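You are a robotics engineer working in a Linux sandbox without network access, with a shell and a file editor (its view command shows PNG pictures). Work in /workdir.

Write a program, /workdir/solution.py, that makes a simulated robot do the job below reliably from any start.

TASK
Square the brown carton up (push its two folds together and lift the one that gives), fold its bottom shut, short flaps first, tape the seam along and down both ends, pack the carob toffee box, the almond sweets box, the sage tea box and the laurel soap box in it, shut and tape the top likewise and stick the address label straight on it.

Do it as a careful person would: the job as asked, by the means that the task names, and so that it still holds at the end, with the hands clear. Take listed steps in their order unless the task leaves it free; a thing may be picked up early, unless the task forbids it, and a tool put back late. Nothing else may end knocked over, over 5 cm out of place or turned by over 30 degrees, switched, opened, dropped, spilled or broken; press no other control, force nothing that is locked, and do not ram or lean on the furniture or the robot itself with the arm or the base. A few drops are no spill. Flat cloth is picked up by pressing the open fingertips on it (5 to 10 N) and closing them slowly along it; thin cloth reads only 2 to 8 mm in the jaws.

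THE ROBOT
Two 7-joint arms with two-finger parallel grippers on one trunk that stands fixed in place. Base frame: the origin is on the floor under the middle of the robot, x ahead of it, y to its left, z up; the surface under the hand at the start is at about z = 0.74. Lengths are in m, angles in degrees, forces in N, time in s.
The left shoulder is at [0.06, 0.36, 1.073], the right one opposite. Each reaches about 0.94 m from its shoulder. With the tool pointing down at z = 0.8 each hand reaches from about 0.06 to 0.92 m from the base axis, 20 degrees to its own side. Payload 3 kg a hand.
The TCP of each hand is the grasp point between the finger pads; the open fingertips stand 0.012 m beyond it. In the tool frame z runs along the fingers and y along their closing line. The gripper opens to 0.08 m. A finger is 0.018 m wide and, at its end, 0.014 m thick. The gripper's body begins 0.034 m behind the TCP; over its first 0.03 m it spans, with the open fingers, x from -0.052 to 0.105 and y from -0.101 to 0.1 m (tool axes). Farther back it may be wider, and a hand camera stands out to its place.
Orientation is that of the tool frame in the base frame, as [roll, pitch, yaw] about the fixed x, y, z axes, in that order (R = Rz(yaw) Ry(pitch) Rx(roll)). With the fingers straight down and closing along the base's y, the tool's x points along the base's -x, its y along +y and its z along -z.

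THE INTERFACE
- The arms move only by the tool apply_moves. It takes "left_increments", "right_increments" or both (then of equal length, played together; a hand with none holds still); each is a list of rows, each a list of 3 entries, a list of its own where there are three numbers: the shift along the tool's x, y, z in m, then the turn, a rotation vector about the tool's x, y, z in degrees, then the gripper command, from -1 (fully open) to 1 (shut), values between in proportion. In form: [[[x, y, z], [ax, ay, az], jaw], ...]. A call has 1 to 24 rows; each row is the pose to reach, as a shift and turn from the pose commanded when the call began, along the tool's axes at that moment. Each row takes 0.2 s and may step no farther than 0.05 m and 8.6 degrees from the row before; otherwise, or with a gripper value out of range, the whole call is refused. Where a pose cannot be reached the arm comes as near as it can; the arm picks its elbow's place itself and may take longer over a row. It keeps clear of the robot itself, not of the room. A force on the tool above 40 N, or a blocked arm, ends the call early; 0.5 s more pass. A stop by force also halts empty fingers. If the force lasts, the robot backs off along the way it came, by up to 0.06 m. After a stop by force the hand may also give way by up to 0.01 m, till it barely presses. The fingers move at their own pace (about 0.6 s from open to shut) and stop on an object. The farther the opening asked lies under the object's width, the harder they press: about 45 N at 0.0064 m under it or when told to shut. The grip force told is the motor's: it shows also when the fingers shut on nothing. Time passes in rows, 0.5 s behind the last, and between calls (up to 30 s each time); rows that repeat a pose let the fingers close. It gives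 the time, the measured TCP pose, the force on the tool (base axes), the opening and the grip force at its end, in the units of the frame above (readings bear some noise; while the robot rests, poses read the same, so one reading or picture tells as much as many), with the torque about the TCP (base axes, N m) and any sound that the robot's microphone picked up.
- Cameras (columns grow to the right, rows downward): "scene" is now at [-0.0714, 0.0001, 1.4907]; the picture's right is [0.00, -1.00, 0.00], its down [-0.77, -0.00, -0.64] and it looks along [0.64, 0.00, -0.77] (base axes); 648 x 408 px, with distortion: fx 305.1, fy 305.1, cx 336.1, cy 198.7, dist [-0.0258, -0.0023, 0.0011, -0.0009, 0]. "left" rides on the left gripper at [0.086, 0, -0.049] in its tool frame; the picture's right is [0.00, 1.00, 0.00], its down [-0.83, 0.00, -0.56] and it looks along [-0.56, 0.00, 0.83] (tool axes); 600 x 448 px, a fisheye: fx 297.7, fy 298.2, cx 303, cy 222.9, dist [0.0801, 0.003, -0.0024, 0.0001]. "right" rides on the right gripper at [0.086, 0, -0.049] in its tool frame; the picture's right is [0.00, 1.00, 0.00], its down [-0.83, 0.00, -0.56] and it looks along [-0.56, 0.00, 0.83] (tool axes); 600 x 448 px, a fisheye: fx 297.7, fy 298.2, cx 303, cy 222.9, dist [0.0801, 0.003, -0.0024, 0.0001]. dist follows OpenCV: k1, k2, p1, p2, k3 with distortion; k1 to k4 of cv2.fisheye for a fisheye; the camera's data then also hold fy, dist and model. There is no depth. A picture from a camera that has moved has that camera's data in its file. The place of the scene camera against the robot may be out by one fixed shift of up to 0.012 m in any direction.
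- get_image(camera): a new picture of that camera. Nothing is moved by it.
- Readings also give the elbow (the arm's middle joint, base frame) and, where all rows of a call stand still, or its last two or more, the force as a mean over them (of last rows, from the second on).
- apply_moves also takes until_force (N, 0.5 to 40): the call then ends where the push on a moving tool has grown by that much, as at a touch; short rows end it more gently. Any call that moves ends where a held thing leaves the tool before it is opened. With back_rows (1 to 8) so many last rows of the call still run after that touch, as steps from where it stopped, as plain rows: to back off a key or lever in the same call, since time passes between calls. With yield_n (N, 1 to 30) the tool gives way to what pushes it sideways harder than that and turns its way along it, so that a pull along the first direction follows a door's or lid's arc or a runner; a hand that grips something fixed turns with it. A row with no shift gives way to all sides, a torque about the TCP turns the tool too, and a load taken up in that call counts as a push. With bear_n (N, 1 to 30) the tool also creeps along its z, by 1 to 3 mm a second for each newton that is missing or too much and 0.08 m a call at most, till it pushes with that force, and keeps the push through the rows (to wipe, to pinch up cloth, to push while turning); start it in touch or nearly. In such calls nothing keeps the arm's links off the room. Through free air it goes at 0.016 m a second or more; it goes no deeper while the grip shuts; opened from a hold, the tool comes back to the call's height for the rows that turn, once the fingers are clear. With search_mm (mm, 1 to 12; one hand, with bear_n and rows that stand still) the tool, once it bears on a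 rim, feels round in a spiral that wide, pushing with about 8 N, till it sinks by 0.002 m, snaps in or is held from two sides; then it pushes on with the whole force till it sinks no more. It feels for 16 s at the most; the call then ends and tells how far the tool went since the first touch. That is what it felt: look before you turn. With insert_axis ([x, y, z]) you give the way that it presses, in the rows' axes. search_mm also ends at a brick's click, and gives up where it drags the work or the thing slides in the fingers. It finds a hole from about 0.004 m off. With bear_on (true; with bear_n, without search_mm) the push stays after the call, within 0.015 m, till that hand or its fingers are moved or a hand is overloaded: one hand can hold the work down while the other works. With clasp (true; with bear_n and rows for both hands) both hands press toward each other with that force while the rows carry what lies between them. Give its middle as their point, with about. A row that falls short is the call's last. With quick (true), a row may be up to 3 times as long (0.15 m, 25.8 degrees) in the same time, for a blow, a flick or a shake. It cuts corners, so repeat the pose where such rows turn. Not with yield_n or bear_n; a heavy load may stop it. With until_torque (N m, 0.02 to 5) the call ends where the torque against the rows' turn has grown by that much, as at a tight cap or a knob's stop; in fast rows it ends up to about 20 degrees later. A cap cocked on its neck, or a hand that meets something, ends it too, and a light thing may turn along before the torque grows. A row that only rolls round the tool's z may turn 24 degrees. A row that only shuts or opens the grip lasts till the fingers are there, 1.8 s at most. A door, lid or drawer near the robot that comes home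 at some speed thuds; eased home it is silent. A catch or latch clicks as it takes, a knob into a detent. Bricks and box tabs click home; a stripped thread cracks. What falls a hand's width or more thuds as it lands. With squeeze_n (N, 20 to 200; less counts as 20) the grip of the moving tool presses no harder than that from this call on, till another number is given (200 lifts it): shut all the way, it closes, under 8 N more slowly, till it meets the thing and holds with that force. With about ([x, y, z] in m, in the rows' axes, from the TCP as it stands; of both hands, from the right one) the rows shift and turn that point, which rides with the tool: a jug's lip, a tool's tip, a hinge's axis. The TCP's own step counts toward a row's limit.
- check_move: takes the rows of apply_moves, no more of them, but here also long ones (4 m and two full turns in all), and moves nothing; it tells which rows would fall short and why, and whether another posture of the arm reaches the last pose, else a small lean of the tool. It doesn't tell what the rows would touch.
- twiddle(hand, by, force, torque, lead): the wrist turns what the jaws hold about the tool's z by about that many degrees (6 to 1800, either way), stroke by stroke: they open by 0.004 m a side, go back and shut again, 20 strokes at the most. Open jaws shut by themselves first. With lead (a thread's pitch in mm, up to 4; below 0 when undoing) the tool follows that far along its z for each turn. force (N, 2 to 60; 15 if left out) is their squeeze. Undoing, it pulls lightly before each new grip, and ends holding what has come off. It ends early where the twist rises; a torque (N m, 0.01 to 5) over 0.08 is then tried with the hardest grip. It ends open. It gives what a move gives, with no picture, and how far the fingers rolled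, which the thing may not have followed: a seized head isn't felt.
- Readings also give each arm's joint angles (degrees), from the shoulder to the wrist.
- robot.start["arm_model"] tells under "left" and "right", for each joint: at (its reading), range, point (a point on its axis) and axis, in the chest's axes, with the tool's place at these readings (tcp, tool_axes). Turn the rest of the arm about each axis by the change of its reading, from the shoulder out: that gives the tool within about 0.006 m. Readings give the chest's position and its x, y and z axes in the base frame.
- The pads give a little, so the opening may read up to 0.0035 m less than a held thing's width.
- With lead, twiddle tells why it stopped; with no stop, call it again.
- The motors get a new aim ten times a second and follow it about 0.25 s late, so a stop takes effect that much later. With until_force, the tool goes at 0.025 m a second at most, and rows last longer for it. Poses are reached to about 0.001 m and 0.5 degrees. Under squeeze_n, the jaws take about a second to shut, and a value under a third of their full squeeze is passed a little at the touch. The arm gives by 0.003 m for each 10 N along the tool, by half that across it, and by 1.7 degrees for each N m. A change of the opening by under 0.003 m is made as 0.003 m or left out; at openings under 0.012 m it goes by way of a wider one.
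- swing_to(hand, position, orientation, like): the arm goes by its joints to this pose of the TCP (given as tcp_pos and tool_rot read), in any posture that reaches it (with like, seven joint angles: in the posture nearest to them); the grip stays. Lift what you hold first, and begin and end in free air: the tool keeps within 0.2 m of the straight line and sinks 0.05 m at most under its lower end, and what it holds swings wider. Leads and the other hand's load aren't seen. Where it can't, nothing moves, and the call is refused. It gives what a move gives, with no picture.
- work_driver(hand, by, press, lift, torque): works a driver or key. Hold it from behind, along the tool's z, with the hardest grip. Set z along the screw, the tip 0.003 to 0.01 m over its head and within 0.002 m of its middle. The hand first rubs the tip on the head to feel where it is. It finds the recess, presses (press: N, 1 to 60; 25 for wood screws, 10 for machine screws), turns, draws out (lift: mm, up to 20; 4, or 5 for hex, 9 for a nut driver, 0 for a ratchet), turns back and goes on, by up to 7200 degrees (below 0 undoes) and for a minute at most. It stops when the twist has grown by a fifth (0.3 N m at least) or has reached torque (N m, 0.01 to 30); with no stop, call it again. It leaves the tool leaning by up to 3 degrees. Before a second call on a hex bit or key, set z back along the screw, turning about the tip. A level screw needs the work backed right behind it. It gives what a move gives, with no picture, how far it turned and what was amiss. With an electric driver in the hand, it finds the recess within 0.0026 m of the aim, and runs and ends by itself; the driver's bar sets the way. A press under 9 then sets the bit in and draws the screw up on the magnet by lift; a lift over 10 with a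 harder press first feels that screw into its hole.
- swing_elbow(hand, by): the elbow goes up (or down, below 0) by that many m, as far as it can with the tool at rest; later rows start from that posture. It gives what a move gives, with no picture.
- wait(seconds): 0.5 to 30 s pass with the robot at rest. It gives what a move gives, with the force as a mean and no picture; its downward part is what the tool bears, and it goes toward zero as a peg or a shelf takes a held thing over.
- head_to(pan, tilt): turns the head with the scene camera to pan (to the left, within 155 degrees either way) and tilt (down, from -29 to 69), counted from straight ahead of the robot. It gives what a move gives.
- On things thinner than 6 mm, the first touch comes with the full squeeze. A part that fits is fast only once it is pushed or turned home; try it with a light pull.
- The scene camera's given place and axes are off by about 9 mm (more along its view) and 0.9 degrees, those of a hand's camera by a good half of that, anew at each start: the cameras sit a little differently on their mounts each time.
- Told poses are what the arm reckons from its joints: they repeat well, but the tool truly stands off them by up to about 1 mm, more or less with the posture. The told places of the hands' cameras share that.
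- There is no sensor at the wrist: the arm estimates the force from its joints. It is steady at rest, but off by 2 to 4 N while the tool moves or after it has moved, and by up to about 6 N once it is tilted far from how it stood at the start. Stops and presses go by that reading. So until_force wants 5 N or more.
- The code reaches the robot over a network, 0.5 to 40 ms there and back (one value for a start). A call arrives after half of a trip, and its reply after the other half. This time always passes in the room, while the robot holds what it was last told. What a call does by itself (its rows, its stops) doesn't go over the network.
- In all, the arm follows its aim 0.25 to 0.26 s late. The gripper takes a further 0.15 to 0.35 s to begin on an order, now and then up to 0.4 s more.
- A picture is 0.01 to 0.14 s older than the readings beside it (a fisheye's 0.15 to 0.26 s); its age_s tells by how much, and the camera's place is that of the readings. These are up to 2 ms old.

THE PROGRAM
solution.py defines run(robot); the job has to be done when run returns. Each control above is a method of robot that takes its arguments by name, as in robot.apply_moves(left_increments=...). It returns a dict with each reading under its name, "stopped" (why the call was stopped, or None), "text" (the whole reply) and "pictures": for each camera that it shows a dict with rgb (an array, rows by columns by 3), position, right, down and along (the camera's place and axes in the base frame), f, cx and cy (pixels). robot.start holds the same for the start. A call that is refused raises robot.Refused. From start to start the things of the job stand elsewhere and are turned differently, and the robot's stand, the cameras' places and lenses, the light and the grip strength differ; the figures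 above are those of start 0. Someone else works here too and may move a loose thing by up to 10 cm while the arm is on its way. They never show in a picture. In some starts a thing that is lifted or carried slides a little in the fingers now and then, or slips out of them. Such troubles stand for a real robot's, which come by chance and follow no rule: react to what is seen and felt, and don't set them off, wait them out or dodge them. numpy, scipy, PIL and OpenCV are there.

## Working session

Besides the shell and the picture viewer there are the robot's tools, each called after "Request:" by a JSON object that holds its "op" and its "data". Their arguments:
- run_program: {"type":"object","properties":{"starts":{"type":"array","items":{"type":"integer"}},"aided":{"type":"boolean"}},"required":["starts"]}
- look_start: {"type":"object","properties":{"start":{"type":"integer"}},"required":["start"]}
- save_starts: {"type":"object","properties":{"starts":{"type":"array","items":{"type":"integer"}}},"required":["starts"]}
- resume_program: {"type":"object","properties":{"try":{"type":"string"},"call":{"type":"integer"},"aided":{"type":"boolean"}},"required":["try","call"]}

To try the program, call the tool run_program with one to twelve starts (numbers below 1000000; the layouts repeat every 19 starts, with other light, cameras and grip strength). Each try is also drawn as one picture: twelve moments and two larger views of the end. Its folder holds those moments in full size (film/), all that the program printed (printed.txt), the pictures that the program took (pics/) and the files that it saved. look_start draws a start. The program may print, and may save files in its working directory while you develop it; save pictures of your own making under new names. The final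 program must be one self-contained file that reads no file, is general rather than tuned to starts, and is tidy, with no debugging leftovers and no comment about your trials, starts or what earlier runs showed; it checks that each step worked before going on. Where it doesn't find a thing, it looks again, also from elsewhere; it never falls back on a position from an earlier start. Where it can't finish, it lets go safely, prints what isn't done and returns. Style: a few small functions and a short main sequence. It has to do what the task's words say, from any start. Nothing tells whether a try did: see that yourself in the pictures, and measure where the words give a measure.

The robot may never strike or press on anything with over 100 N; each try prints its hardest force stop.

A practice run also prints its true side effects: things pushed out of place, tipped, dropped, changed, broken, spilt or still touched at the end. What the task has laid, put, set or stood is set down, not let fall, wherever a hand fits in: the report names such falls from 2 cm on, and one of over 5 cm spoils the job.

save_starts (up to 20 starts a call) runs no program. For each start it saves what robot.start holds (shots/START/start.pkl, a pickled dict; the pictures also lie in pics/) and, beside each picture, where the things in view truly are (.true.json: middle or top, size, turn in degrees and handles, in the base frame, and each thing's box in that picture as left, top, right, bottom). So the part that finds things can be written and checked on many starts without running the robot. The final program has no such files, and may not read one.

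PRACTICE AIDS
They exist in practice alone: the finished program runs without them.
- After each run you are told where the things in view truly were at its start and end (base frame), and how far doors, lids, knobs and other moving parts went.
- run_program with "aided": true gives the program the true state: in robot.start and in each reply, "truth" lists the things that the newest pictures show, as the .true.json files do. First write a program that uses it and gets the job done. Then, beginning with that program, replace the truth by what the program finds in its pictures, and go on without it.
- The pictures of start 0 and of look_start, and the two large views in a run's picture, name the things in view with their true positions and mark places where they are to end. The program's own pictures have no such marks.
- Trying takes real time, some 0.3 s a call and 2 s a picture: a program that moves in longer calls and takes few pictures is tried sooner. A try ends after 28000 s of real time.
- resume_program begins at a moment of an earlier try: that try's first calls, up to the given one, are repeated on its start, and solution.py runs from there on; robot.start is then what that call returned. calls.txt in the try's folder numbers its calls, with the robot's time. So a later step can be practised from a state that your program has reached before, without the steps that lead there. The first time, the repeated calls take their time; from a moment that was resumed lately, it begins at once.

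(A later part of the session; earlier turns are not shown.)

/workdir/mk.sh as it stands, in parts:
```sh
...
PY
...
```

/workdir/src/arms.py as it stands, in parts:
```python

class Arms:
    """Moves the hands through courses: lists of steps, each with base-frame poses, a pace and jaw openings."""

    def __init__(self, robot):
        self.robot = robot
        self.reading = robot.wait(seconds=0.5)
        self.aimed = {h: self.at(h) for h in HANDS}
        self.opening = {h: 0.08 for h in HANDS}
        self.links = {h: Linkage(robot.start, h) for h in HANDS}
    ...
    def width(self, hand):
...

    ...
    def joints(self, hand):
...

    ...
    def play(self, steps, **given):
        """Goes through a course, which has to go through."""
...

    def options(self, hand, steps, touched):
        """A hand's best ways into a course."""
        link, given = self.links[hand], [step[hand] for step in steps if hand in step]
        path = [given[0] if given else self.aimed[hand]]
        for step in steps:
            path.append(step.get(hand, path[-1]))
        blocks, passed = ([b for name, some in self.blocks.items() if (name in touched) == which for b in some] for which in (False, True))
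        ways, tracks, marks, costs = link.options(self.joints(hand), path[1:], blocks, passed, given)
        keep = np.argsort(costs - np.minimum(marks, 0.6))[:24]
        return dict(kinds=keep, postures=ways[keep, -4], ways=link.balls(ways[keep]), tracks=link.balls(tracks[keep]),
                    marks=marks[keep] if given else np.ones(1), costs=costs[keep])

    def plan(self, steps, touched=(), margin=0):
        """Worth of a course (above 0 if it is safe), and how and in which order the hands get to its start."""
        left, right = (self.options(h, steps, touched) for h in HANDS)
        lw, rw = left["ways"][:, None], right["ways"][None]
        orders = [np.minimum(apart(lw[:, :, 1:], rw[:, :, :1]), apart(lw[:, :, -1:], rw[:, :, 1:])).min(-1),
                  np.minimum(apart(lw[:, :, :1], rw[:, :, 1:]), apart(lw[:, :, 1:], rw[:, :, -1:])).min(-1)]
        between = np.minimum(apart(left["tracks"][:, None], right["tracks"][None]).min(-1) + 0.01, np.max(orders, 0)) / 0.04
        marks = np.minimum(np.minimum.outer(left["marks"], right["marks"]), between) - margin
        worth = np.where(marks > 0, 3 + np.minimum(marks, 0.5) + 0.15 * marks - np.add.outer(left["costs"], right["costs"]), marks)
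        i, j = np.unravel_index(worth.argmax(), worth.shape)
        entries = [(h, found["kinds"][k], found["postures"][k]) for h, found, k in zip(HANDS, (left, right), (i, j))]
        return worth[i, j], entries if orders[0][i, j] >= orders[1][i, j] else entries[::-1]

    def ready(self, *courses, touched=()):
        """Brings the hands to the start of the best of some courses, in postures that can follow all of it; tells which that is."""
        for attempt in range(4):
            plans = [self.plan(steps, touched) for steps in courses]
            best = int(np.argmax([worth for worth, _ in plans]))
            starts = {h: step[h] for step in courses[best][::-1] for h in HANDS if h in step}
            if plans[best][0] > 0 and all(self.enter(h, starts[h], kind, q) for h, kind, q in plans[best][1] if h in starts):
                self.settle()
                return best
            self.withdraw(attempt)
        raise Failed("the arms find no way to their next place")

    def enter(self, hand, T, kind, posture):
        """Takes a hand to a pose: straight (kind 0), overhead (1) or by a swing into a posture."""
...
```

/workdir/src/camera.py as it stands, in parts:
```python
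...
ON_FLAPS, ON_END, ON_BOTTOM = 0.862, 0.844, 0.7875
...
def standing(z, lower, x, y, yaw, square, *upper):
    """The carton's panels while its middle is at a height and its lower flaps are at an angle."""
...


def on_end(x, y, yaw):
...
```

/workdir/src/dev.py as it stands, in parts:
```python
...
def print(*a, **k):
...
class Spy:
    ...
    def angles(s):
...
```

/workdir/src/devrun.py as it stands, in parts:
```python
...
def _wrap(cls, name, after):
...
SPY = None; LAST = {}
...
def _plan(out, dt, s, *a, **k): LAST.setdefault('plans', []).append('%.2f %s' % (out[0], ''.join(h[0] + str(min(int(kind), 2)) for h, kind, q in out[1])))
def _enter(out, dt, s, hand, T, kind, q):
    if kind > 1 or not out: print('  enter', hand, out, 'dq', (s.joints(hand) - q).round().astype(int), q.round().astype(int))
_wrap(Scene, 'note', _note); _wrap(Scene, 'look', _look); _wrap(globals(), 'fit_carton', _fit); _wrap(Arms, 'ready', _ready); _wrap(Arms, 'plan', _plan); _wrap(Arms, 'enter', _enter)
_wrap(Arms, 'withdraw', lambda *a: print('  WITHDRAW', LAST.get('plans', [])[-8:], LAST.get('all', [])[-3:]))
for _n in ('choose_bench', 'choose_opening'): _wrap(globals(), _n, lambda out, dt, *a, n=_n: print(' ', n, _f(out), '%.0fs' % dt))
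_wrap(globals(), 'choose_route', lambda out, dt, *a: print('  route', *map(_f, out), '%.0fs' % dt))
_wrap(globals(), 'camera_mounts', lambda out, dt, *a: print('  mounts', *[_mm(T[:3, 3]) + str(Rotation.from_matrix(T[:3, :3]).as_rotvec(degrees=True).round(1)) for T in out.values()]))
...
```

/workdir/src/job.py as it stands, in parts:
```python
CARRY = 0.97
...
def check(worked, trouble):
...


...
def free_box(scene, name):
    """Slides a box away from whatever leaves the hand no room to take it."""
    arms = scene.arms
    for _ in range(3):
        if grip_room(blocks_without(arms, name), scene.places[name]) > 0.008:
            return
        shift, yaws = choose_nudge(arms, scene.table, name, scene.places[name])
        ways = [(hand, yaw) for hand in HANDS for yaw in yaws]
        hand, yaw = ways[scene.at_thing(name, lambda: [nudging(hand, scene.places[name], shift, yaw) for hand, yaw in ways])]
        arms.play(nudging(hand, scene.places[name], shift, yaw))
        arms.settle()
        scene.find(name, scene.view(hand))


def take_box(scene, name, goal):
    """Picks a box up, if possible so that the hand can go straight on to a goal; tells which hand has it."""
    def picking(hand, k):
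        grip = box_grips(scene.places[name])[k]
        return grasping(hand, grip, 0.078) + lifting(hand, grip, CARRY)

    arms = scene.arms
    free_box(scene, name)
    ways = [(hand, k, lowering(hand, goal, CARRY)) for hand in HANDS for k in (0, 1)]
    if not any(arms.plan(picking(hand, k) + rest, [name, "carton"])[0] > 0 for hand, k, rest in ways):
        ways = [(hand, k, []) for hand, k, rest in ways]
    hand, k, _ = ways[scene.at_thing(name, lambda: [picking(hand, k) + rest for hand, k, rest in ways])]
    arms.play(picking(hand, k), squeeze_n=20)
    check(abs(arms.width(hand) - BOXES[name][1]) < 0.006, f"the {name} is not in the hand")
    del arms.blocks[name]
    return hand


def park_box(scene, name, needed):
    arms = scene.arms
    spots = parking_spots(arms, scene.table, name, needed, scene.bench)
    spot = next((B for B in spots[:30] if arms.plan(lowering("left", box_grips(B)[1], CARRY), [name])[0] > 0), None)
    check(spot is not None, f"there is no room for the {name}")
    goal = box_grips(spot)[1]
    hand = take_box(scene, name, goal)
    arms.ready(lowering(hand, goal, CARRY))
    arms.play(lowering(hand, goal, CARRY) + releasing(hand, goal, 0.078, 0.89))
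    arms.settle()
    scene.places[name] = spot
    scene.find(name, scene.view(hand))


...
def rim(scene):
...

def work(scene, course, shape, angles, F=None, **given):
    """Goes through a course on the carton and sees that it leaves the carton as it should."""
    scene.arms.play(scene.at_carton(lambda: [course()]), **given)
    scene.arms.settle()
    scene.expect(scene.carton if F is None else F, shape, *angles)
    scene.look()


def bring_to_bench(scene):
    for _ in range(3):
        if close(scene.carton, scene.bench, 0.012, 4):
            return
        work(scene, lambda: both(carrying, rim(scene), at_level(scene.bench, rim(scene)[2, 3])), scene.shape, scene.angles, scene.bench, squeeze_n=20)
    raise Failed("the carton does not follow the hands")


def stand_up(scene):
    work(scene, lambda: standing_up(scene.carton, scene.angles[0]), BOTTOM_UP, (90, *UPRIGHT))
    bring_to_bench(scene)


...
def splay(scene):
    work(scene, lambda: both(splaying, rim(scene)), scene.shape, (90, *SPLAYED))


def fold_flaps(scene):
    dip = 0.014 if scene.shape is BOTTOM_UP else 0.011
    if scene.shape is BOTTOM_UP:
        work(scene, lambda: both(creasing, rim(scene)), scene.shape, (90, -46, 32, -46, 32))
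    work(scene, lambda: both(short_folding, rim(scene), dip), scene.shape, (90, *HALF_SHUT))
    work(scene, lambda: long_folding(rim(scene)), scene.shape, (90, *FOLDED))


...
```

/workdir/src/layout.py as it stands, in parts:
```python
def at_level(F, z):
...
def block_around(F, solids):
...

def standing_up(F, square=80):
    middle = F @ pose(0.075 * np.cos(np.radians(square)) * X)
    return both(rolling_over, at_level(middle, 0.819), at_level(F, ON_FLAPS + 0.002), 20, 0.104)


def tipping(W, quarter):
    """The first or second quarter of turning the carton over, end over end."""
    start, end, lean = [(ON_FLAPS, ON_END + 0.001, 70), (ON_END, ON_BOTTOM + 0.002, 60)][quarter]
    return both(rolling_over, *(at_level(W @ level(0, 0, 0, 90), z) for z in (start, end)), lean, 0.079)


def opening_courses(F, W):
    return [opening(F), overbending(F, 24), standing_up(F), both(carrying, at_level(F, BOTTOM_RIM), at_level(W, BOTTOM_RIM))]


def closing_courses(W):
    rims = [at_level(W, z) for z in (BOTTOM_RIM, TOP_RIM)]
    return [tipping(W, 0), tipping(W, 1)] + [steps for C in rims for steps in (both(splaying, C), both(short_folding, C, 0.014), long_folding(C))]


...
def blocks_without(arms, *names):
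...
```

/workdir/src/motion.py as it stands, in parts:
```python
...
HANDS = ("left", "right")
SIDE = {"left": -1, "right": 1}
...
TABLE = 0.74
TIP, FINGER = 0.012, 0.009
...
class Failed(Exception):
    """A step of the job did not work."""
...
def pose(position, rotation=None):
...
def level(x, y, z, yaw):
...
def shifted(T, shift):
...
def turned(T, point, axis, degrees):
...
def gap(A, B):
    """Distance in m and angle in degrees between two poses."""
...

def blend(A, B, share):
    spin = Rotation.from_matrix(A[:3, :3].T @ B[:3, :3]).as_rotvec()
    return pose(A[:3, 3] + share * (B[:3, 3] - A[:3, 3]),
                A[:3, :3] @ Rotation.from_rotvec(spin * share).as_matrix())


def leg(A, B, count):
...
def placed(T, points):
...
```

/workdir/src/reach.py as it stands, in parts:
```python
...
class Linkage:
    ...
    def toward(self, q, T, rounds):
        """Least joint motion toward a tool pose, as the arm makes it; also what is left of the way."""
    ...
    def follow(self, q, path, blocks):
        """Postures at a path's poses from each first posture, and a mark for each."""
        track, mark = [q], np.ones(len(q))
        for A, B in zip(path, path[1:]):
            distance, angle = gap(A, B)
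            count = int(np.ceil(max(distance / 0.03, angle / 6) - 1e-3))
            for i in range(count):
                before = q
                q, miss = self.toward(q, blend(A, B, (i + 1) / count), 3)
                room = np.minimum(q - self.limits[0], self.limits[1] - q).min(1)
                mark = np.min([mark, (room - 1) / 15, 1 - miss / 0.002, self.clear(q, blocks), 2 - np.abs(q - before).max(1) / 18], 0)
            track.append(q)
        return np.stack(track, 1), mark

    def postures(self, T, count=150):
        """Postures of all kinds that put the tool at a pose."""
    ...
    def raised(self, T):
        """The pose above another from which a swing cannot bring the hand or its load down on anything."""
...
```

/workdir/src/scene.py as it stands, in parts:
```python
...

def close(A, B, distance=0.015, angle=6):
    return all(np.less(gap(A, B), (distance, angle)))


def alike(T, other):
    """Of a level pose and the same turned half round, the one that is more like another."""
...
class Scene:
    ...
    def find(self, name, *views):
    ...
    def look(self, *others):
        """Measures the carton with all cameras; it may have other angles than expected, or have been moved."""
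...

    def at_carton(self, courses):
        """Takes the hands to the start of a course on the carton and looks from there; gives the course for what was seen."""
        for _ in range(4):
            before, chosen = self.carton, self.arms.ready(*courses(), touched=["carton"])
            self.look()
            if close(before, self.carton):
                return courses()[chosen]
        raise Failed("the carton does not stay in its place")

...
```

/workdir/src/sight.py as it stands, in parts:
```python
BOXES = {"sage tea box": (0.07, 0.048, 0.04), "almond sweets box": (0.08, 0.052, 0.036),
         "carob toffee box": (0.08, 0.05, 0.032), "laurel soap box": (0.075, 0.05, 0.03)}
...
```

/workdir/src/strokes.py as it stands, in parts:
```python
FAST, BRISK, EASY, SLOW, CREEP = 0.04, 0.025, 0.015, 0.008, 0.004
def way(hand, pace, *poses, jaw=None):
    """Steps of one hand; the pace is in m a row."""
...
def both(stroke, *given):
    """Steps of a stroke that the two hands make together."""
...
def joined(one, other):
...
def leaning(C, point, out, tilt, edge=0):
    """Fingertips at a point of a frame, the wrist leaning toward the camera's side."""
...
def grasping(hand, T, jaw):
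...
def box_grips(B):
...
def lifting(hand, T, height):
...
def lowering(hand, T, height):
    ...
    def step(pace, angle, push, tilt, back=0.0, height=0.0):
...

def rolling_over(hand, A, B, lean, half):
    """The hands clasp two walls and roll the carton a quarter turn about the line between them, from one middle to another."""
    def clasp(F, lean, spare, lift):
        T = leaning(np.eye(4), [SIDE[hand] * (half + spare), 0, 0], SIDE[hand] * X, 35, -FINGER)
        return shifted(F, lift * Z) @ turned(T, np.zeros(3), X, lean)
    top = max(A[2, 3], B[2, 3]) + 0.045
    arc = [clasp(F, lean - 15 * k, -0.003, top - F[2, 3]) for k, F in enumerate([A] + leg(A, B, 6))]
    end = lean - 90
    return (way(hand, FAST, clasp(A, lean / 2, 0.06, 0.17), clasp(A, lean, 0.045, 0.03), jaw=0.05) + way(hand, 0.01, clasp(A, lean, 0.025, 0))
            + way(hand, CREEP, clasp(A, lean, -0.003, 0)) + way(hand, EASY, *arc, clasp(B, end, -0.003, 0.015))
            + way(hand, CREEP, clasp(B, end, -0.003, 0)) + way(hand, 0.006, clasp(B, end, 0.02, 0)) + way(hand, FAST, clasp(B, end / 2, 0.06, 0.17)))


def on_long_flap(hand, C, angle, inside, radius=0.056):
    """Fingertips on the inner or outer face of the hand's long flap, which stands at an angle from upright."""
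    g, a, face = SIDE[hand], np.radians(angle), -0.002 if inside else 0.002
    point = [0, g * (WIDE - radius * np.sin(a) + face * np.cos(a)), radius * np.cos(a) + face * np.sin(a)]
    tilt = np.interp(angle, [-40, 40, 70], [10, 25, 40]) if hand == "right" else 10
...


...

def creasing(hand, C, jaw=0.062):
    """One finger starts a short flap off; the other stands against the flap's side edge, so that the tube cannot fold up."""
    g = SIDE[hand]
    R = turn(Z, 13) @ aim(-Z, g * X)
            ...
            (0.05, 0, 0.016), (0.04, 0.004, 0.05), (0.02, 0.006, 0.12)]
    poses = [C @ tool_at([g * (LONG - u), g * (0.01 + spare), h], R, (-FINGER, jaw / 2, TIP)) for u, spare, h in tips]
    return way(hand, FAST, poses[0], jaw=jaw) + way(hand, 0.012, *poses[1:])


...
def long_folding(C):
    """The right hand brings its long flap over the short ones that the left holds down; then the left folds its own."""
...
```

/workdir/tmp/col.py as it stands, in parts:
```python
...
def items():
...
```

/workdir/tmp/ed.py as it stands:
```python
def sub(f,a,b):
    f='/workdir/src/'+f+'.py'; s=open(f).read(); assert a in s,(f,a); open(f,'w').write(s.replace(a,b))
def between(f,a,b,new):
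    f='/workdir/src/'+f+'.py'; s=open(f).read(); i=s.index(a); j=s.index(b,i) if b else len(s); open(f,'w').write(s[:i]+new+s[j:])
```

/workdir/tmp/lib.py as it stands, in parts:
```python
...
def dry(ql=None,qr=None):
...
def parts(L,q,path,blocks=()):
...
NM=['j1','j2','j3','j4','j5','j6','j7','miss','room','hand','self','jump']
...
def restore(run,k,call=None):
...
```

```bash
cd /workdir; python3 - <<'E'
import sys; sys.path.insert(0,'tmp')
from ed import *
sub('strokes','def creasing(hand, C, jaw=0.062)','def creasing(hand, C, jaw=0.07)')
sub('strokes','g * (0.01 + spare)','g * (0.004 + spare)')
sub('job','(90, -46, 32, -46, 32)','(90, -46, 30, -46, 30)')
sub('layout','for steps in (both(splaying, C), both(short_folding, C, 0.014), long_folding(C))]','for steps in (both(splaying, C), both(short_folding, C, 0.014), long_folding(C))] + [both(creasing, rims[0])]')
E
cat > tmp/t1.py <<'E'
exec(open('/workdir/tmp/lib.py').read())
a,sc=restore('055_start13',7)
for W in (sc['bench'],sc['carton']):
 for quarter in (0,1):
  st=tipping(W,quarter); bl=blocks_without(a,'carton')
  for h in HANDS:
    L=a.links[h]; path=[s[h] for s in st]; first=path[0]; over=L.raised(first)
    q=L.postures(first); tr,m=L.follow(q,path,bl); d,m2=L.follow(q,[first]+leg(first,over,3),bl)
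    k=np.argsort(-m)[:4]; print(quarter,h,len(q),first[:3,3].round(2),over[:3,3].round(2)); 
    for i in k: print('    ',q[i].round(),m[i].round(2),m2[i].round(2))
    o=a.options(h,st,['carton']); print('    opt',o['marks'][:6].round(2),o['kinds'][:6])
E
OMP_NUM_THREADS=1 python3 tmp/t1.py
```

```text
0 left 32 [ 0.39 -0.04  1.04] [ 0.39 -0.04  1.14]
     [ -41.   59.  107.  146. -108.   79.   51.] 0.85 1.0
     [  6. -16.  44. 146. -72.  16.  51.] 0.84 1.0
     [ 38. -11.  13. 145. -79.  24.  55.] -1.9 1.0
     [ -34.   81.  107.  147. -119.   97.   44.] -2.09 1.0
    opt [ 0.84  0.09 -1.9  -2.09 -2.71 -3.49] [16  6 22  5 15 31]
0 right 26 [ 0.57 -0.29  1.04] [ 0.57 -0.29  1.14]
     [ -96.   32.   96.  134.   22.   47. -151.] 0.5 1.0
     [ -92.   62.   95.  134.  -19.   47. -121.] 0.38 1.0
     [  83.  -27.  -84.  134.   27.   49. -155.] 0.01 1.0
     [  89.  -70.  -85.  134.  -29.   50. -114.] -0.0 1.0
    opt [-0.07 -3.96 -3.96 -3.96 -3.96 -3.96] [ 0  4 24  5  3 25]
1 left 34 [ 0.39 -0.04  1.02] [ 0.39 -0.04  1.14]
     [ 52.  -9.  -2. 145. -82.  21.  58.] 0.53 1.0
     [  2. -13.  46. 146. -73.  12.  54.] 0.53 0.99
     [ 39.  -9.  10. 145. -80.  19.  57.] 0.52 1.0
     [ 62.  -9. -13. 145. -83.  22.  58.] 0.22 1.0
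    opt [ 0.53  0.52  0.08  0.53  0.22 -0.02] [23 21  0 17 22 19]
1 right 23 [ 0.57 -0.29  1.02] [ 0.57 -0.29  1.14]
     [  89.  -44.  -88.  133.    1.   47. -134.] 0.98 1.0
     [ -91.   32.   92.  133.   18.   49. -146.] 0.98 1.0
     [  90.  -62.  -87.  133.  -23.   50. -116.] 0.77 1.0
     [  89.  -28.  -89.  133.   22.   50. -150.] 0.65 1.0
    opt [ 0.46 -3.96 -3.96 -3.96 -3.96 -3.96] [ 0  2 19  3 22 20]
0 left 27 [ 0.39 -0.04  1.04] [ 0.39 -0.04  1.14]
     [  7. -16.  44. 146. -67.  21.  52.] 0.88 1.0
     [ -31.   82.  107.  146. -118.  103.   48.] -2.16 1.0
     [ -27.   95.  108.  148. -127.  114.   43.] -2.33 0.25
     [ 160.   41. -101.  152.   14.    6.   -7.] -3.43 -28.35
    opt [  0.88  -2.16  -2.69 -10.92 -12.2  -14.99] [14  5 13 25 27 26]
0 right 25 [ 0.58 -0.27  1.04] [ 0.58 -0.27  1.14]
     [ -86.   44.   90.  129.    5.   49. -141.] 0.99 1.0
     [  94.  -42.  -90.  129.    7.   49. -143.] 0.99 1.0
     [ -86.   32.   89.  128.   20.   51. -152.] 0.62 1.0
     [  95.  -28.  -93.  128.   25.   53. -155.] 0.24 1.0
    opt [-2.08 -3.96 -3.96 -3.96 -3.96 -3.96] [ 0  3 22  6 25  7]
1 left 30 [ 0.39 -0.04  1.02] [ 0.39 -0.04  1.14]
     [  4. -14.  46. 146. -68.  17.  55.] 0.32 0.99
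     [ 45.  -9.   6. 145. -77.  25.  59.] 0.18 1.0
     [ 51.  -9.   0. 145. -78.  26.  59.] -0.01 1.0
     [ 62.  -9. -10. 145. -79.  27.  60.] -0.64 1.0
    opt [ 0.18  0.32 -0.01 -0.59 -0.64 -0.76] [19 15 21  0 20 16]
1 right 22 [ 0.59 -0.27  1.02] [ 0.59 -0.27  1.14]
     [  97.  -56.  -90.  127.  -14.   52. -125.] 0.98 1.0
     [ -82.   33.   85.  127.   15.   52. -147.] 0.98 1.0
     [  97.  -63.  -89.  127.  -22.   54. -120.] 0.65 1.0
     [  98.  -35.  -95.  127.   13.   52. -145.] 0.47 1.0
    opt [ 0.3  -3.96 -3.96 -3.96 -3.96 -3.96] [ 0  4 21  3 19 20]
```

```bash
cd /workdir; cat > tmp/t1.py <<'E'
exec(open('/workdir/tmp/lib.py').read())
a,sc=restore('055_start13',7)
L=a.links['right']; here=a.aimed['right']; up=L.raised(here); print(here[:3,3],up[:3,3],a.joints('right'))
for k,M,q in parts(L,a.joints('right')[None],[here,up],blocks_without(a)): print(k,q[0].round(),NM[M[0].argmin()],M[0].min().round(2))
st=tipping(sc['bench'],0)
for h in HANDS:
    L=a.links[h]; path=[s[h] for s in st]; q=L.postures(path[0]); q=q[np.argsort(np.abs(q[:,2])+np.abs(q[:,1]))[:1]]; last=None
    for k,M,q in parts(L,q,path,[]):
        if k!=last or M[0].min()<.3: print(h,k,q[0].round(),NM[M[0].argmin()],M[0].min().round(2))
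        last=k
E
OMP_NUM_THREADS=1 python3 tmp/t1.py
```

```text
[ 0.522  -0.5611  0.8898] [ 0.522  -0.5611  1.137 ] [-84.2  16.5  57.5 139.7 -23.6  27.8 -10.1]
1 [-91.  12.  66. 140. -15.  31. -16.] miss 0.97
1 [-100.    5.   76.  139.   -4.   34.  -24.] miss 0.81
1 [-102.   -9.   78.  138.   18.   39.  -39.] miss -3.93
1 [-96. -14.  71. 136.  23.  45. -43.] miss 0.79
1 [-93. -18.  67. 134.  25.  50. -44.] miss 0.96
1 [-91. -21.  63. 132.  26.  55. -45.] miss 0.99
1 [-90. -23.  60. 129.  27.  60. -46.] miss 0.99
1 [-89. -24.  58. 127.  27.  64. -46.] miss 1.0
1 [-88. -25.  56. 124.  26.  68. -46.] miss 1.0
left 1 [ 54.  -7.   1. 144. -90.  32.  63.] miss 0.96
left 2 [  60.   21.    6.  136. -109.   67.   79.] miss 1.0
left 3 [  60.   27.    6.  129. -109.   67.   77.] miss 1.0
left 4 [  59.   24.    6.  130. -108.   66.   75.] miss 1.0
left 5 [  57.   19.    6.  131. -106.   60.   74.] miss 1.0
left 6 [  53.   16.    6.  131. -105.   44.   77.] miss 1.0
left 7 [  48.   14.    5.  131. -103.   28.   80.] miss 1.0
left 8 [  43.   15.    4.  129. -102.   12.   83.] miss 1.0
left 9 [  38.   18.    3.  126. -101.   -4.   85.] miss 1.0
left 10 [ 34.  23.   1. 123. -99. -19.  88.] j6 0.87
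left 10 [ 32.  27.   1. 120. -98. -28.  91.] j6 0.23
left 11 [ 29.  29.   3. 122. -91. -27.  81.] j6 0.32
left 12 [ 29.  34.   4. 125. -77. -27.  65.] j6 0.31
left 13 [ 30.  32.   2. 131. -71. -29.  58.] j6 0.17
left 14 [ 29.  26.   3. 132. -77. -27.  64.] j6 0.33
left 14 [  37.    9.   -2.  126. -123.  -26.  114.] j7 0.23
left 14 [  43.    5.   -7.  123. -134.  -27.  119.] miss -13.16
right 1 [  -4.    0.   -2.  134.   61.   63. -183.] miss 0.99
right 1 [  -5.    6.   -2.  137.   76.   63. -204.] j7 0.29
right 1 [  -6.    9.   -2.  138.   82.   65. -209.] miss -7.82
right 1 [  -7.   14.   -2.  138.   87.   68. -209.] miss -25.16
right 1 [  -8.   18.   -2.  137.   91.   72. -209.] miss -40.12
right 2 [  -8.   20.   -1.  138.   92.   72. -209.] miss -44.36
right 2 [  -7.   22.   -1.  138.   94.   72. -209.] miss -48.02
right 3 [  -5.   21.   -0.  141.   97.   71. -209.] miss -51.04
right 4 [  -4.   17.   -1.  142.   97.   70. -209.] miss -48.06
right 4 [  -4.   13.   -1.  144.   96.   70. -209.] miss -43.1
right 5 [  -2.   11.   -1.  143.   93.   66. -209.] miss -32.25
right 5 [  -1.   10.   -1.  143.   91.   63. -209.] miss -21.75
right 5 [  -0.    9.   -1.  143.   87.   59. -209.] miss -10.77
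right 6 [   1.    8.   -1.  142.   83.   57. -209.] j7 -0.07
right 7 [   3.    8.   -1.  139.   69.   52. -188.] miss 1.0
right 8 [   5.    9.   -1.  135.   52.   54. -166.] miss 1.0
right 9 [   7.   12.   -2.  129.   38.   61. -147.] miss 1.0
right 10 [   9.   17.   -4.  120.   28.   72. -132.] miss 1.0
right 11 [  10.   24.   -4.  114.   24.   77. -125.] miss 1.0
right 12 [  10.   28.   -4.  114.   25.   74. -127.] miss 1.0
right 13 [   9.   30.   -5.  111.   24.   75. -128.] miss 1.0
right 14 [   9.   26.   -5.  112.   24.   77. -128.] miss 1.0
```

```bash
cd /workdir; python3 - <<'E'
import pickle,numpy as np
d=pickle.load(open('tmp/lay.pkl','rb')); print(type(d), list(d.keys())[:3] if hasattr(d,'keys') else len(d))
import glob
for f in sorted(glob.glob('tmp/WO*.pkl'),key=lambda s:int(s[6:-4])):
    w=pickle.load(open(f,'rb')); print(f[6:-4],[('%.2f %.2f %.0f'%(*T[:2,3],np.degrees(np.arctan2(T[1,0],T[0,0])))) for T in w if hasattr(T,'shape')],end=' | ')
E
cat > tmp/scanT.py <<'E'
exec(open('/workdir/tmp/lib.py').read())
a=dry(); h=sys.argv[1]; L=a.links[h]
def course(W,quarter,lean,tilt,end_share=1):
    z0,z1=[(ON_FLAPS,ON_END),(ON_END,ON_BOTTOM)][quarter]; A,B=(at_level(W@level(0,0,0,90),z) for z in (z0,z1)); half=.079
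    def clasp(F, lean, spare, lift):
        T = leaning(np.eye(4), [SIDE[h] * (half + spare), 0, 0], SIDE[h] * X, tilt, -FINGER)
        return shifted(F, lift * Z) @ turned(T, np.zeros(3), X, lean)
    top=max(z0,z1)+.045; arc=[clasp(F, lean - 30 * k, 0, top - F[2, 3]) for k, F in enumerate([A] + leg(A, B, 3))]
    return [clasp(A,lean,.045,.1),clasp(A,lean,.03,0),clasp(A,lean,0,0),*arc,clasp(B,lean-90,0,0),clasp(B,lean-90,.04,.15)]
def mark(path):
    q=L.postures(path[0],120); q=q[np.abs(q[:,2])<65]
    if not len(q): return -9,'none'
    o=parts(L,q,path,[]); M=np.array([x[1] for x in o]); best=M.min((0,2)).argmax(); m=M[:,best]; t,c=np.unravel_index(m.argmin(),m.shape)
    return max(m.min(),-9),NM[c]
Ws=[level(x,y,TABLE,yaw) for x,y,yaw in ((.48,-.16,209),(.48,-.16,222),(.46,-.2,222),(.42,-.1,232),(.52,-.2,204))]
for tilt in (25,35,45):
  for lean in ((30,40,50,60) if h=='right' else (60,70,80)):
    print(h,tilt,lean,' | '.join(' '.join('%4.1f%-4s'%mark(course(W,q,lean,tilt)) for q in (0,1)) for W in Ws),flush=True)
E
export OMP_NUM_THREADS=1; python3 tmp/scanT.py left > tmp/l.txt & python3 tmp/scanT.py right > tmp/r.txt; wait; cat tmp/l.txt tmp/r.txt
```

```text
<class 'dict'> [0, 1, 2]
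0 ['0.48 -0.22 -145', '0.46 -0.25 -85'] | 1 ['0.48 -0.24 -151', '0.46 -0.22 -85'] | 2 ['0.46 -0.20 -141', '0.36 -0.16 -78'] | 3 ['0.42 -0.18 -132', '0.36 -0.14 -78'] | 4 ['0.46 -0.16 -141', '0.36 -0.10 -78'] | 5 ['0.44 -0.18 -136', '0.42 -0.13 -78'] | 6 ['0.50 -0.24 -149', '0.52 -0.23 -85'] | 7 ['0.48 -0.16 -145', '0.46 -0.14 -78'] | 8 ['0.46 -0.18 -141', '0.42 -0.14 -78'] | 9 ['0.46 -0.08 -141', '0.40 -0.02 -85'] | 10 ['0.48 -0.20 -145', '0.44 -0.11 -78'] | 11 ['0.46 -0.20 -147', '0.40 -0.11 -78'] | 12 ['0.48 -0.18 -145', '0.48 -0.17 -85'] | 13 ['0.48 -0.16 -145', '0.46 -0.16 -85'] | 14 ['0.38 -0.08 -123', '0.40 -0.25 -92'] | 15 ['0.46 -0.28 -147', '0.40 -0.25 -85'] | 16 ['0.46 -0.16 -141', '0.46 -0.10 -85'] | 17 ['0.46 -0.28 -141', '0.36 -0.26 -85'] | 18 ['0.48 -0.16 -145', '0.48 -0.16 -85'] | left 25 60  1.0miss  1.0miss |  1.0miss  1.0miss |  1.0miss  1.0miss | -0.4miss  0.0j6   |  1.0miss  1.0miss
left 25 70  1.0miss  1.0miss |  1.0miss  1.0miss |  1.0miss  1.0miss | -1.4miss -3.7miss |  1.0miss  1.0miss
left 25 80  1.0miss  1.0miss |  1.0miss  1.0miss |  1.0miss  1.0miss | -3.8miss -9.0miss |  1.0miss  1.0miss
left 35 60  1.0miss  1.0miss |  0.3j7    0.8j7   |  0.0room  0.9miss | -9.0miss -9.0miss |  1.0miss  1.0j2  
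left 35 70  1.0miss  1.0miss | -1.3miss  1.0miss |  0.9miss  1.0miss | -9.0miss -9.0miss |  1.0miss  1.0miss
left 35 80  1.0miss  0.6j6   |  1.0miss  1.0miss |  1.0miss  1.0miss | -9.0miss -0.1j7   |  1.0miss  1.0miss
left 45 60  0.5j6    1.0miss | -0.7miss -0.1j7   | -1.8miss -1.7miss | -9.0miss -9.0miss |  0.7miss  0.0j6  
left 45 70  0.8j7    1.0miss | -2.2miss -1.9miss |  0.6j7    0.9j7   | -9.0miss -9.0miss |  0.0j6    0.6j6  
left 45 80  1.0miss  0.3j7   | -1.2miss  0.9j5   |  0.0j7    1.0miss | -9.0miss -9.0miss |  0.5j6    0.8j5  
right 25 30  1.0miss  1.0miss |  1.0miss  1.0miss |  1.0miss  1.0miss |  1.0miss  1.0miss |  1.0miss  1.0miss
right 25 40  0.3j7   -0.0j7   |  0.7j7    0.4j7   |  0.4j7    0.4j7   |  0.4j7    0.3j7   |  0.4j7    0.1j7  
right 25 50 -9.0miss -9.0miss | -9.0miss -9.0miss | -9.0miss -9.0miss | -9.0miss -9.0miss | -9.0miss -9.0miss
right 25 60 -9.0miss -0.2miss | -9.0none -9.0none | -9.0none -9.0none | -9.0none -9.0none |  0.1j6   -9.0miss
right 35 30  1.0miss  1.0miss |  1.0miss  1.0miss |  1.0miss  1.0miss |  1.0miss  1.0miss |  1.0miss  1.0miss
right 35 40  0.6j7    0.5j7   |  1.0miss  1.0miss |  0.9j7    0.9j7   |  1.0miss  1.0miss |  0.8j7    0.7j7  
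right 35 50 -9.0miss -9.0miss |  0.2j7   -0.2miss | -0.0j7   -0.0j7   |  0.1j7   -0.1j7   | -5.9miss -9.0miss
right 35 60 -9.0none -9.0none | -9.0miss -9.0none | -9.0none -9.0none | -9.0none -9.0none | -9.0none -9.0none
right 45 30  1.0miss  1.0miss |  1.0miss  1.0miss |  1.0miss  1.0miss |  1.0miss  1.0miss |  1.0miss  1.0miss
right 45 40  1.0j7    0.9j7   |  1.0miss  1.0miss |  1.0miss  1.0miss |  1.0miss  1.0miss |  1.0miss  1.0miss
right 45 50  0.0j7   -0.0j7   |  0.7j7    0.6j7   |  0.7j7    0.6j7   |  0.4j7    0.4j7   |  0.2j7    0.1j7  
right 45 60 -9.0none -9.0none | -1.7miss -3.1miss | -0.2miss -2.5miss | -6.8miss -9.0miss | -9.0miss -9.0miss
```

```bash
cd /workdir; python3 - <<'E'
import sys; sys.path.insert(0,'tmp')
from ed import *
sub('reach','''                before = q
                q, miss = self.toward(q, blend(A, B, (i + 1) / count), 3)
''','''                before, T = q, blend(A, B, (i + 1) / count)
                q, miss = self.toward(q, T, 3)
                late = (miss > 0.0005) & (mark > 0)
                if late.any():
                    q[late], miss[late] = self.toward(q[late], T, 4)
''')
between('strokes','def rolling_over','def on_long_flap','''def rolling_over(hand, A, B, half, lean, tilt=35):
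    """The hands clasp two walls and roll the carton a quarter turn about the line between them, which goes from one pose to another."""
    def clasp(F, lean, spare, lift):
        T = leaning(np.eye(4), [SIDE[hand] * (half + spare), 0, 0], SIDE[hand] * X, tilt, -FINGER)
        return shifted(F, lift * Z) @ turned(T, np.zeros(3), X, lean)
    top = max(A[2, 3], B[2, 3]) + 0.045
    arc = [clasp(F, lean - 15 * k, -0.003, top - F[2, 3]) for k, F in enumerate([A] + leg(A, B, 6))]
    end = lean - 90
    return (way(hand, FAST, clasp(A, 0.7 * lean, 0.055, 0.17), clasp(A, lean, 0.045, 0.03), jaw=0.045) + way(hand, 0.01, clasp(A, lean, 0.025, 0))
            + way(hand, CREEP, clasp(A, lean, -0.003, 0)) + way(hand, EASY, *arc, clasp(B, end, -0.003, 0.015))
            + way(hand, CREEP, clasp(B, end, -0.003, 0)) + way(hand, 0.006, clasp(B, end, 0.02, 0.003)) + way(hand, FAST, clasp(B, 0.7 * end, 0.055, 0.17)))


''')
between('layout','def standing_up','def opening_courses','''def standing_up(F, square=80):
    middle = F @ pose(0.075 * np.cos(np.radians(square)) * X)
    return both(rolling_over, at_level(middle, 0.819), at_level(F, ON_FLAPS + 0.002), 0.104, 20)


def tipping(W, quarter):
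    """Courses for the first or second quarter of turning the carton over; the hands hold it on the side of its open end."""
    start, end = [([0, 0, ON_FLAPS], [0, 0, ON_END + 0.001]), ([-0.02, 0, ON_END], [0, 0, ON_BOTTOM + 0.024])][quarter]
    A, B = (at_level(W, 0) @ level(*place, 90) for place in (start, end))
    return [joined(rolling_over("left", A, B, 0.079, left), rolling_over("right", A, B, 0.079, right, 40))
            for left in (60, 72) for right in ((35, 65), (45, 60))[quarter]]


''')
E
sed -n '/def on_end/,/^$/p' src/camera.py
cat > tmp/t1.py <<'E'
exec(open('/workdir/tmp/lib.py').read())
W=level(0,0,TABLE,0); S=on_end(0,0,0); print('on_end x range',S[...,0].min(),S[...,0].max())
st=tipping(W,0)[0]; print(st[3]['left'][:3,2].round(2),st[-3]['left'][:3,2].round(2), st[3]['left'][:3,3].round(3))
for q in (0,1):
  for st in tipping(W,q):
    body=np.array([[x,y,z] for x in(-.03,.03) for y in(-.101,.101) for z in(-.03,-.108)]+[[x,y,z] for x in(.078,.112) for y in(-.018,.018) for z in(-.047,-.08)])
    print(q,[min(placed(s[h],body)[:,2].min() for s in st).round(3) for h in HANDS])
a,sc=restore('055_start13',7)
import time
for x,y,yaw in ((.48,-.16,209),(.48,-.16,222),(.46,-.2,222),(.42,-.18,232),(.42,-.1,232),(.52,-.2,204),(.46,-.28,215),(.46,-.08,222),(.38,-.08,237)):
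    W=level(x,y,TABLE,yaw); t=time.time(); a.blocks={'carton':[block_around(W,standing(ON_FLAPS,0,x,y,yaw,90,90,90,90,90))]}
    print(x,y,yaw,*['| '+' '.join('%.2f%s'%(w,''.join(str(min(2,k)) for h,k,q in sorted(e,key=lambda e:e[0]))) for w,e in [a.plan(st,['carton']) for st in tipping(W,q)]) for q in (0,1)],'%.0fs'%(time.time()-t))
E
OMP_NUM_THREADS=1 python3 tmp/t1.py
```

```text
def on_end(x, y, yaw):
    return panels(level(x, y, ON_END, yaw) @ pose([0, 0, 0], turn(Y, -90)), 90, (90,) * 4)
on_end x range -0.04950000000000002 0.12200000000000003
[-0.71  0.57 -0.41] [ 0.41  0.57 -0.71] [ 0.004 -0.09   0.864]
0 [np.float64(0.781), np.float64(0.766)]
0 [np.float64(0.781), np.float64(0.773)]
0 [np.float64(0.77), np.float64(0.766)]
0 [np.float64(0.77), np.float64(0.773)]
1 [np.float64(0.763), np.float64(0.745)]
1 [np.float64(0.763), np.float64(0.76)]
1 [np.float64(0.752), np.float64(0.745)]
1 [np.float64(0.752), np.float64(0.76)]
0.48 -0.16 209 | 3.4201 2.8902 3.5201 2.9902 | 2.8922 2.6922 3.0701 2.8522 11s
0.48 -0.16 222 | 3.2311 2.9912 3.3511 3.1112 | 3.1511 2.9312 3.3211 3.0912 10s
0.46 -0.2 222 | 3.1221 2.8322 3.2221 2.9222 | 3.2711 2.9912 3.4311 3.1312 10s
0.42 -0.18 232 | 2.6921 2.4022 2.7621 2.4722 | 2.5921 2.3422 2.6521 2.3722 9s
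0.42 -0.1 232 | 2.5421 2.3322 2.8621 2.5722 | 2.6621 2.4022 -2.1121 -2.1122 9s
0.52 -0.2 204 | 3.2801 2.7902 3.4301 2.9402 | 2.9811 2.7912 3.1511 2.9712 11s
0.46 -0.28 215 | 3.5401 3.1902 3.5401 3.1902 | 3.2901 3.1302 3.3501 3.2002 9s
0.46 -0.08 222 | -0.9321 -0.9322 2.3321 2.0122 | 3.0721 2.7722 3.0721 2.7722 10s
0.38 -0.08 237 | 2.7821 2.4322 2.9521 2.6122 | 2.5721 2.3222 2.7021 2.4522 8s
```

```bash
cd /workdir; python3 - <<'E'
import sys; sys.path.insert(0,'tmp')
from ed import *
between('layout','def tipping','def opening_courses','''def tipping(W, quarter):
    """Courses for the first or second quarter of turning the carton over; for the second it is held nearer its open end."""
    start, end = [([0, 0, ON_FLAPS], [0, 0, ON_END + 0.001]), ([0.022, 0, ON_END], [0, 0, ON_BOTTOM + 0.024])][quarter]
    A, B = (at_level(W, 0) @ level(*place, 90) for place in (start, end))
    return [joined(rolling_over("left", A, B, 0.079, lean), rolling_over("right", A, B, 0.079, 35 + 11 * quarter, 40)) for lean in (72, 60)]


''')
sub('layout','[tipping(W, 0), tipping(W, 1)] +','[tipping(W, 0)[0], tipping(W, 1)[0]] +')
sub('strokes','clasp(A, lean, 0.045, 0.03), jaw=0.045)','clasp(A, lean, 0.045, 0.03), jaw=0.042)')
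sub('arms','def options(self, hand, steps, touched):','def options(self, hand, steps, touched, anew):')
sub('arms','blocks, passed, given)','blocks, passed, given and anew)')
sub('arms','def plan(self, steps, touched=(), margin=0):','def plan(self, steps, touched=(), margin=0, anew=True):')
sub('arms','self.options(h, steps, touched) for','self.options(h, steps, touched, anew) for')
sub('arms','''    def ready(self''','''    def poised(self, steps, touched):
        """Whether the hands are about at the start of a course, in postures that can follow all of it."""
        return all(close(self.aimed[h], T, 0.02, 8) for h, T in starts(steps).items()) and self.plan(steps, touched, -0.1, False)[0] > 0

    def ready(self''')
sub('arms','''            starts = {h: step[h] for step in courses[best][::-1] for h in HANDS if h in step}
            if plans[best][0] > 0 and all(self.enter(h, starts[h], kind, q) for h, kind, q in plans[best][1] if h in starts):''','''            first = starts(courses[best])
            if plans[best][0] > 0 and all(self.enter(h, first[h], kind, q) for h, kind, q in plans[best][1] if h in first):''')
sub('arms','class Arms:','''def starts(steps):
    return {h: step[h] for step in steps[::-1] for h in HANDS if h in step}


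class Arms:''')
sub('scene','''def close(A, B, distance=0.015, angle=6):
    return all(np.less(gap(A, B), (distance, angle)))


''','')
sub('motion','def blend(','''def close(A, B, distance, angle):
    return all(np.less(gap(A, B), (distance, angle)))


def blend(''')
between('scene','    def at_carton',None,'''    def approach(self, courses, touched, look):
        """Takes the hands to the start of a course and looks from there; tells which course it is."""
        for _ in range(4):
            chosen = self.arms.ready(*courses(), touched=touched)
            look(starts(courses()[chosen]))
            if self.arms.poised(courses()[chosen], touched):
                return chosen
        raise Failed(f"the hands do not get to the {touched[0]}")

    def at_carton(self, courses):
        chosen = self.approach(courses, ["carton"], lambda hands: self.look())
        return courses()[chosen]

    def at_thing(self, name, courses):
        return self.approach(courses, [name, "carton"], lambda hands: self.find(name, *map(self.view, hands)))
''')
between('job','def take_box','def park_box','''def take_box(scene, name, goal):
    """Picks a box up, if possible so that the hand can go straight on to a goal; tells which hand has it."""
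    def picking(hand, k):
        grip = box_grips(scene.places[name])[k]
        return grasping(hand, grip, 0.078) + lifting(hand, grip, CARRY)

    arms = scene.arms
    free_box(scene, name)
    ways = [(hand, k, lowering(hand, goal, CARRY)) for hand in HANDS for k in (0, 1)]
    direct = [(hand, k, rest) for hand, k, rest in ways if arms.plan(picking(hand, k) + rest, [name, "carton"])[0] > 0]
    ways = direct or [(hand, k, []) for hand, k, rest in ways if arms.plan(rest, [name, "carton"])[0] > 0]
    check(ways, f"no hand can bring the {name} to its place")
    hand, k, _ = ways[scene.at_thing(name, lambda: [picking(hand, k) + rest for hand, k, rest in ways])]
    arms.play(picking(hand, k), squeeze_n=20)
    check(abs(arms.width(hand) - BOXES[name][1]) < 0.006, f"the {name} is not in the hand")
    del arms.blocks[name]
    return hand


''')
sub('job','''def work(scene, course, shape, angles, F=None, **given):
    """Goes through a course on the carton and sees that it leaves the carton as it should."""
    scene.arms.play(scene.at_carton(lambda: [course()]), **given)''','''def work(scene, courses, shape, angles, F=None, **given):
    """Goes through one of some courses on the carton and sees that it leaves the carton as it should."""
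    scene.arms.play(scene.at_carton(courses), **given)''')
s=open('/workdir/src/job.py').read()
import re
for a in ('both(carrying, rim(scene), at_level(scene.bench, rim(scene)[2, 3]))','standing_up(scene.carton, scene.angles[0])','both(splaying, rim(scene))','both(creasing, rim(scene))','both(short_folding, rim(scene), dip)','long_folding(rim(scene))'):
    assert 'lambda: '+a in s,a; s=s.replace('lambda: '+a,'lambda: ['+a+']')
open('/workdir/src/job.py','w').write(s)
between('devrun','def _enter','_wrap(Scene','''def _enter(out, dt, s, hand, T, kind, q):
    if kind > 1 or not out:
        last = [o for n, name, o in SPY.log if name == 'swing_to']
        print('  enter', hand, out, 'dq', (last[-1][hand + '_joint angles'] - q).round().astype(int) if out else '', q.round().astype(int))
_wrap(Arms, 'poised', lambda out, *a: out or print('  NOT POISED', LAST.get('plans', [])[-1:]))
''')
E
./mk.sh 0
```

```text
(no output)
```

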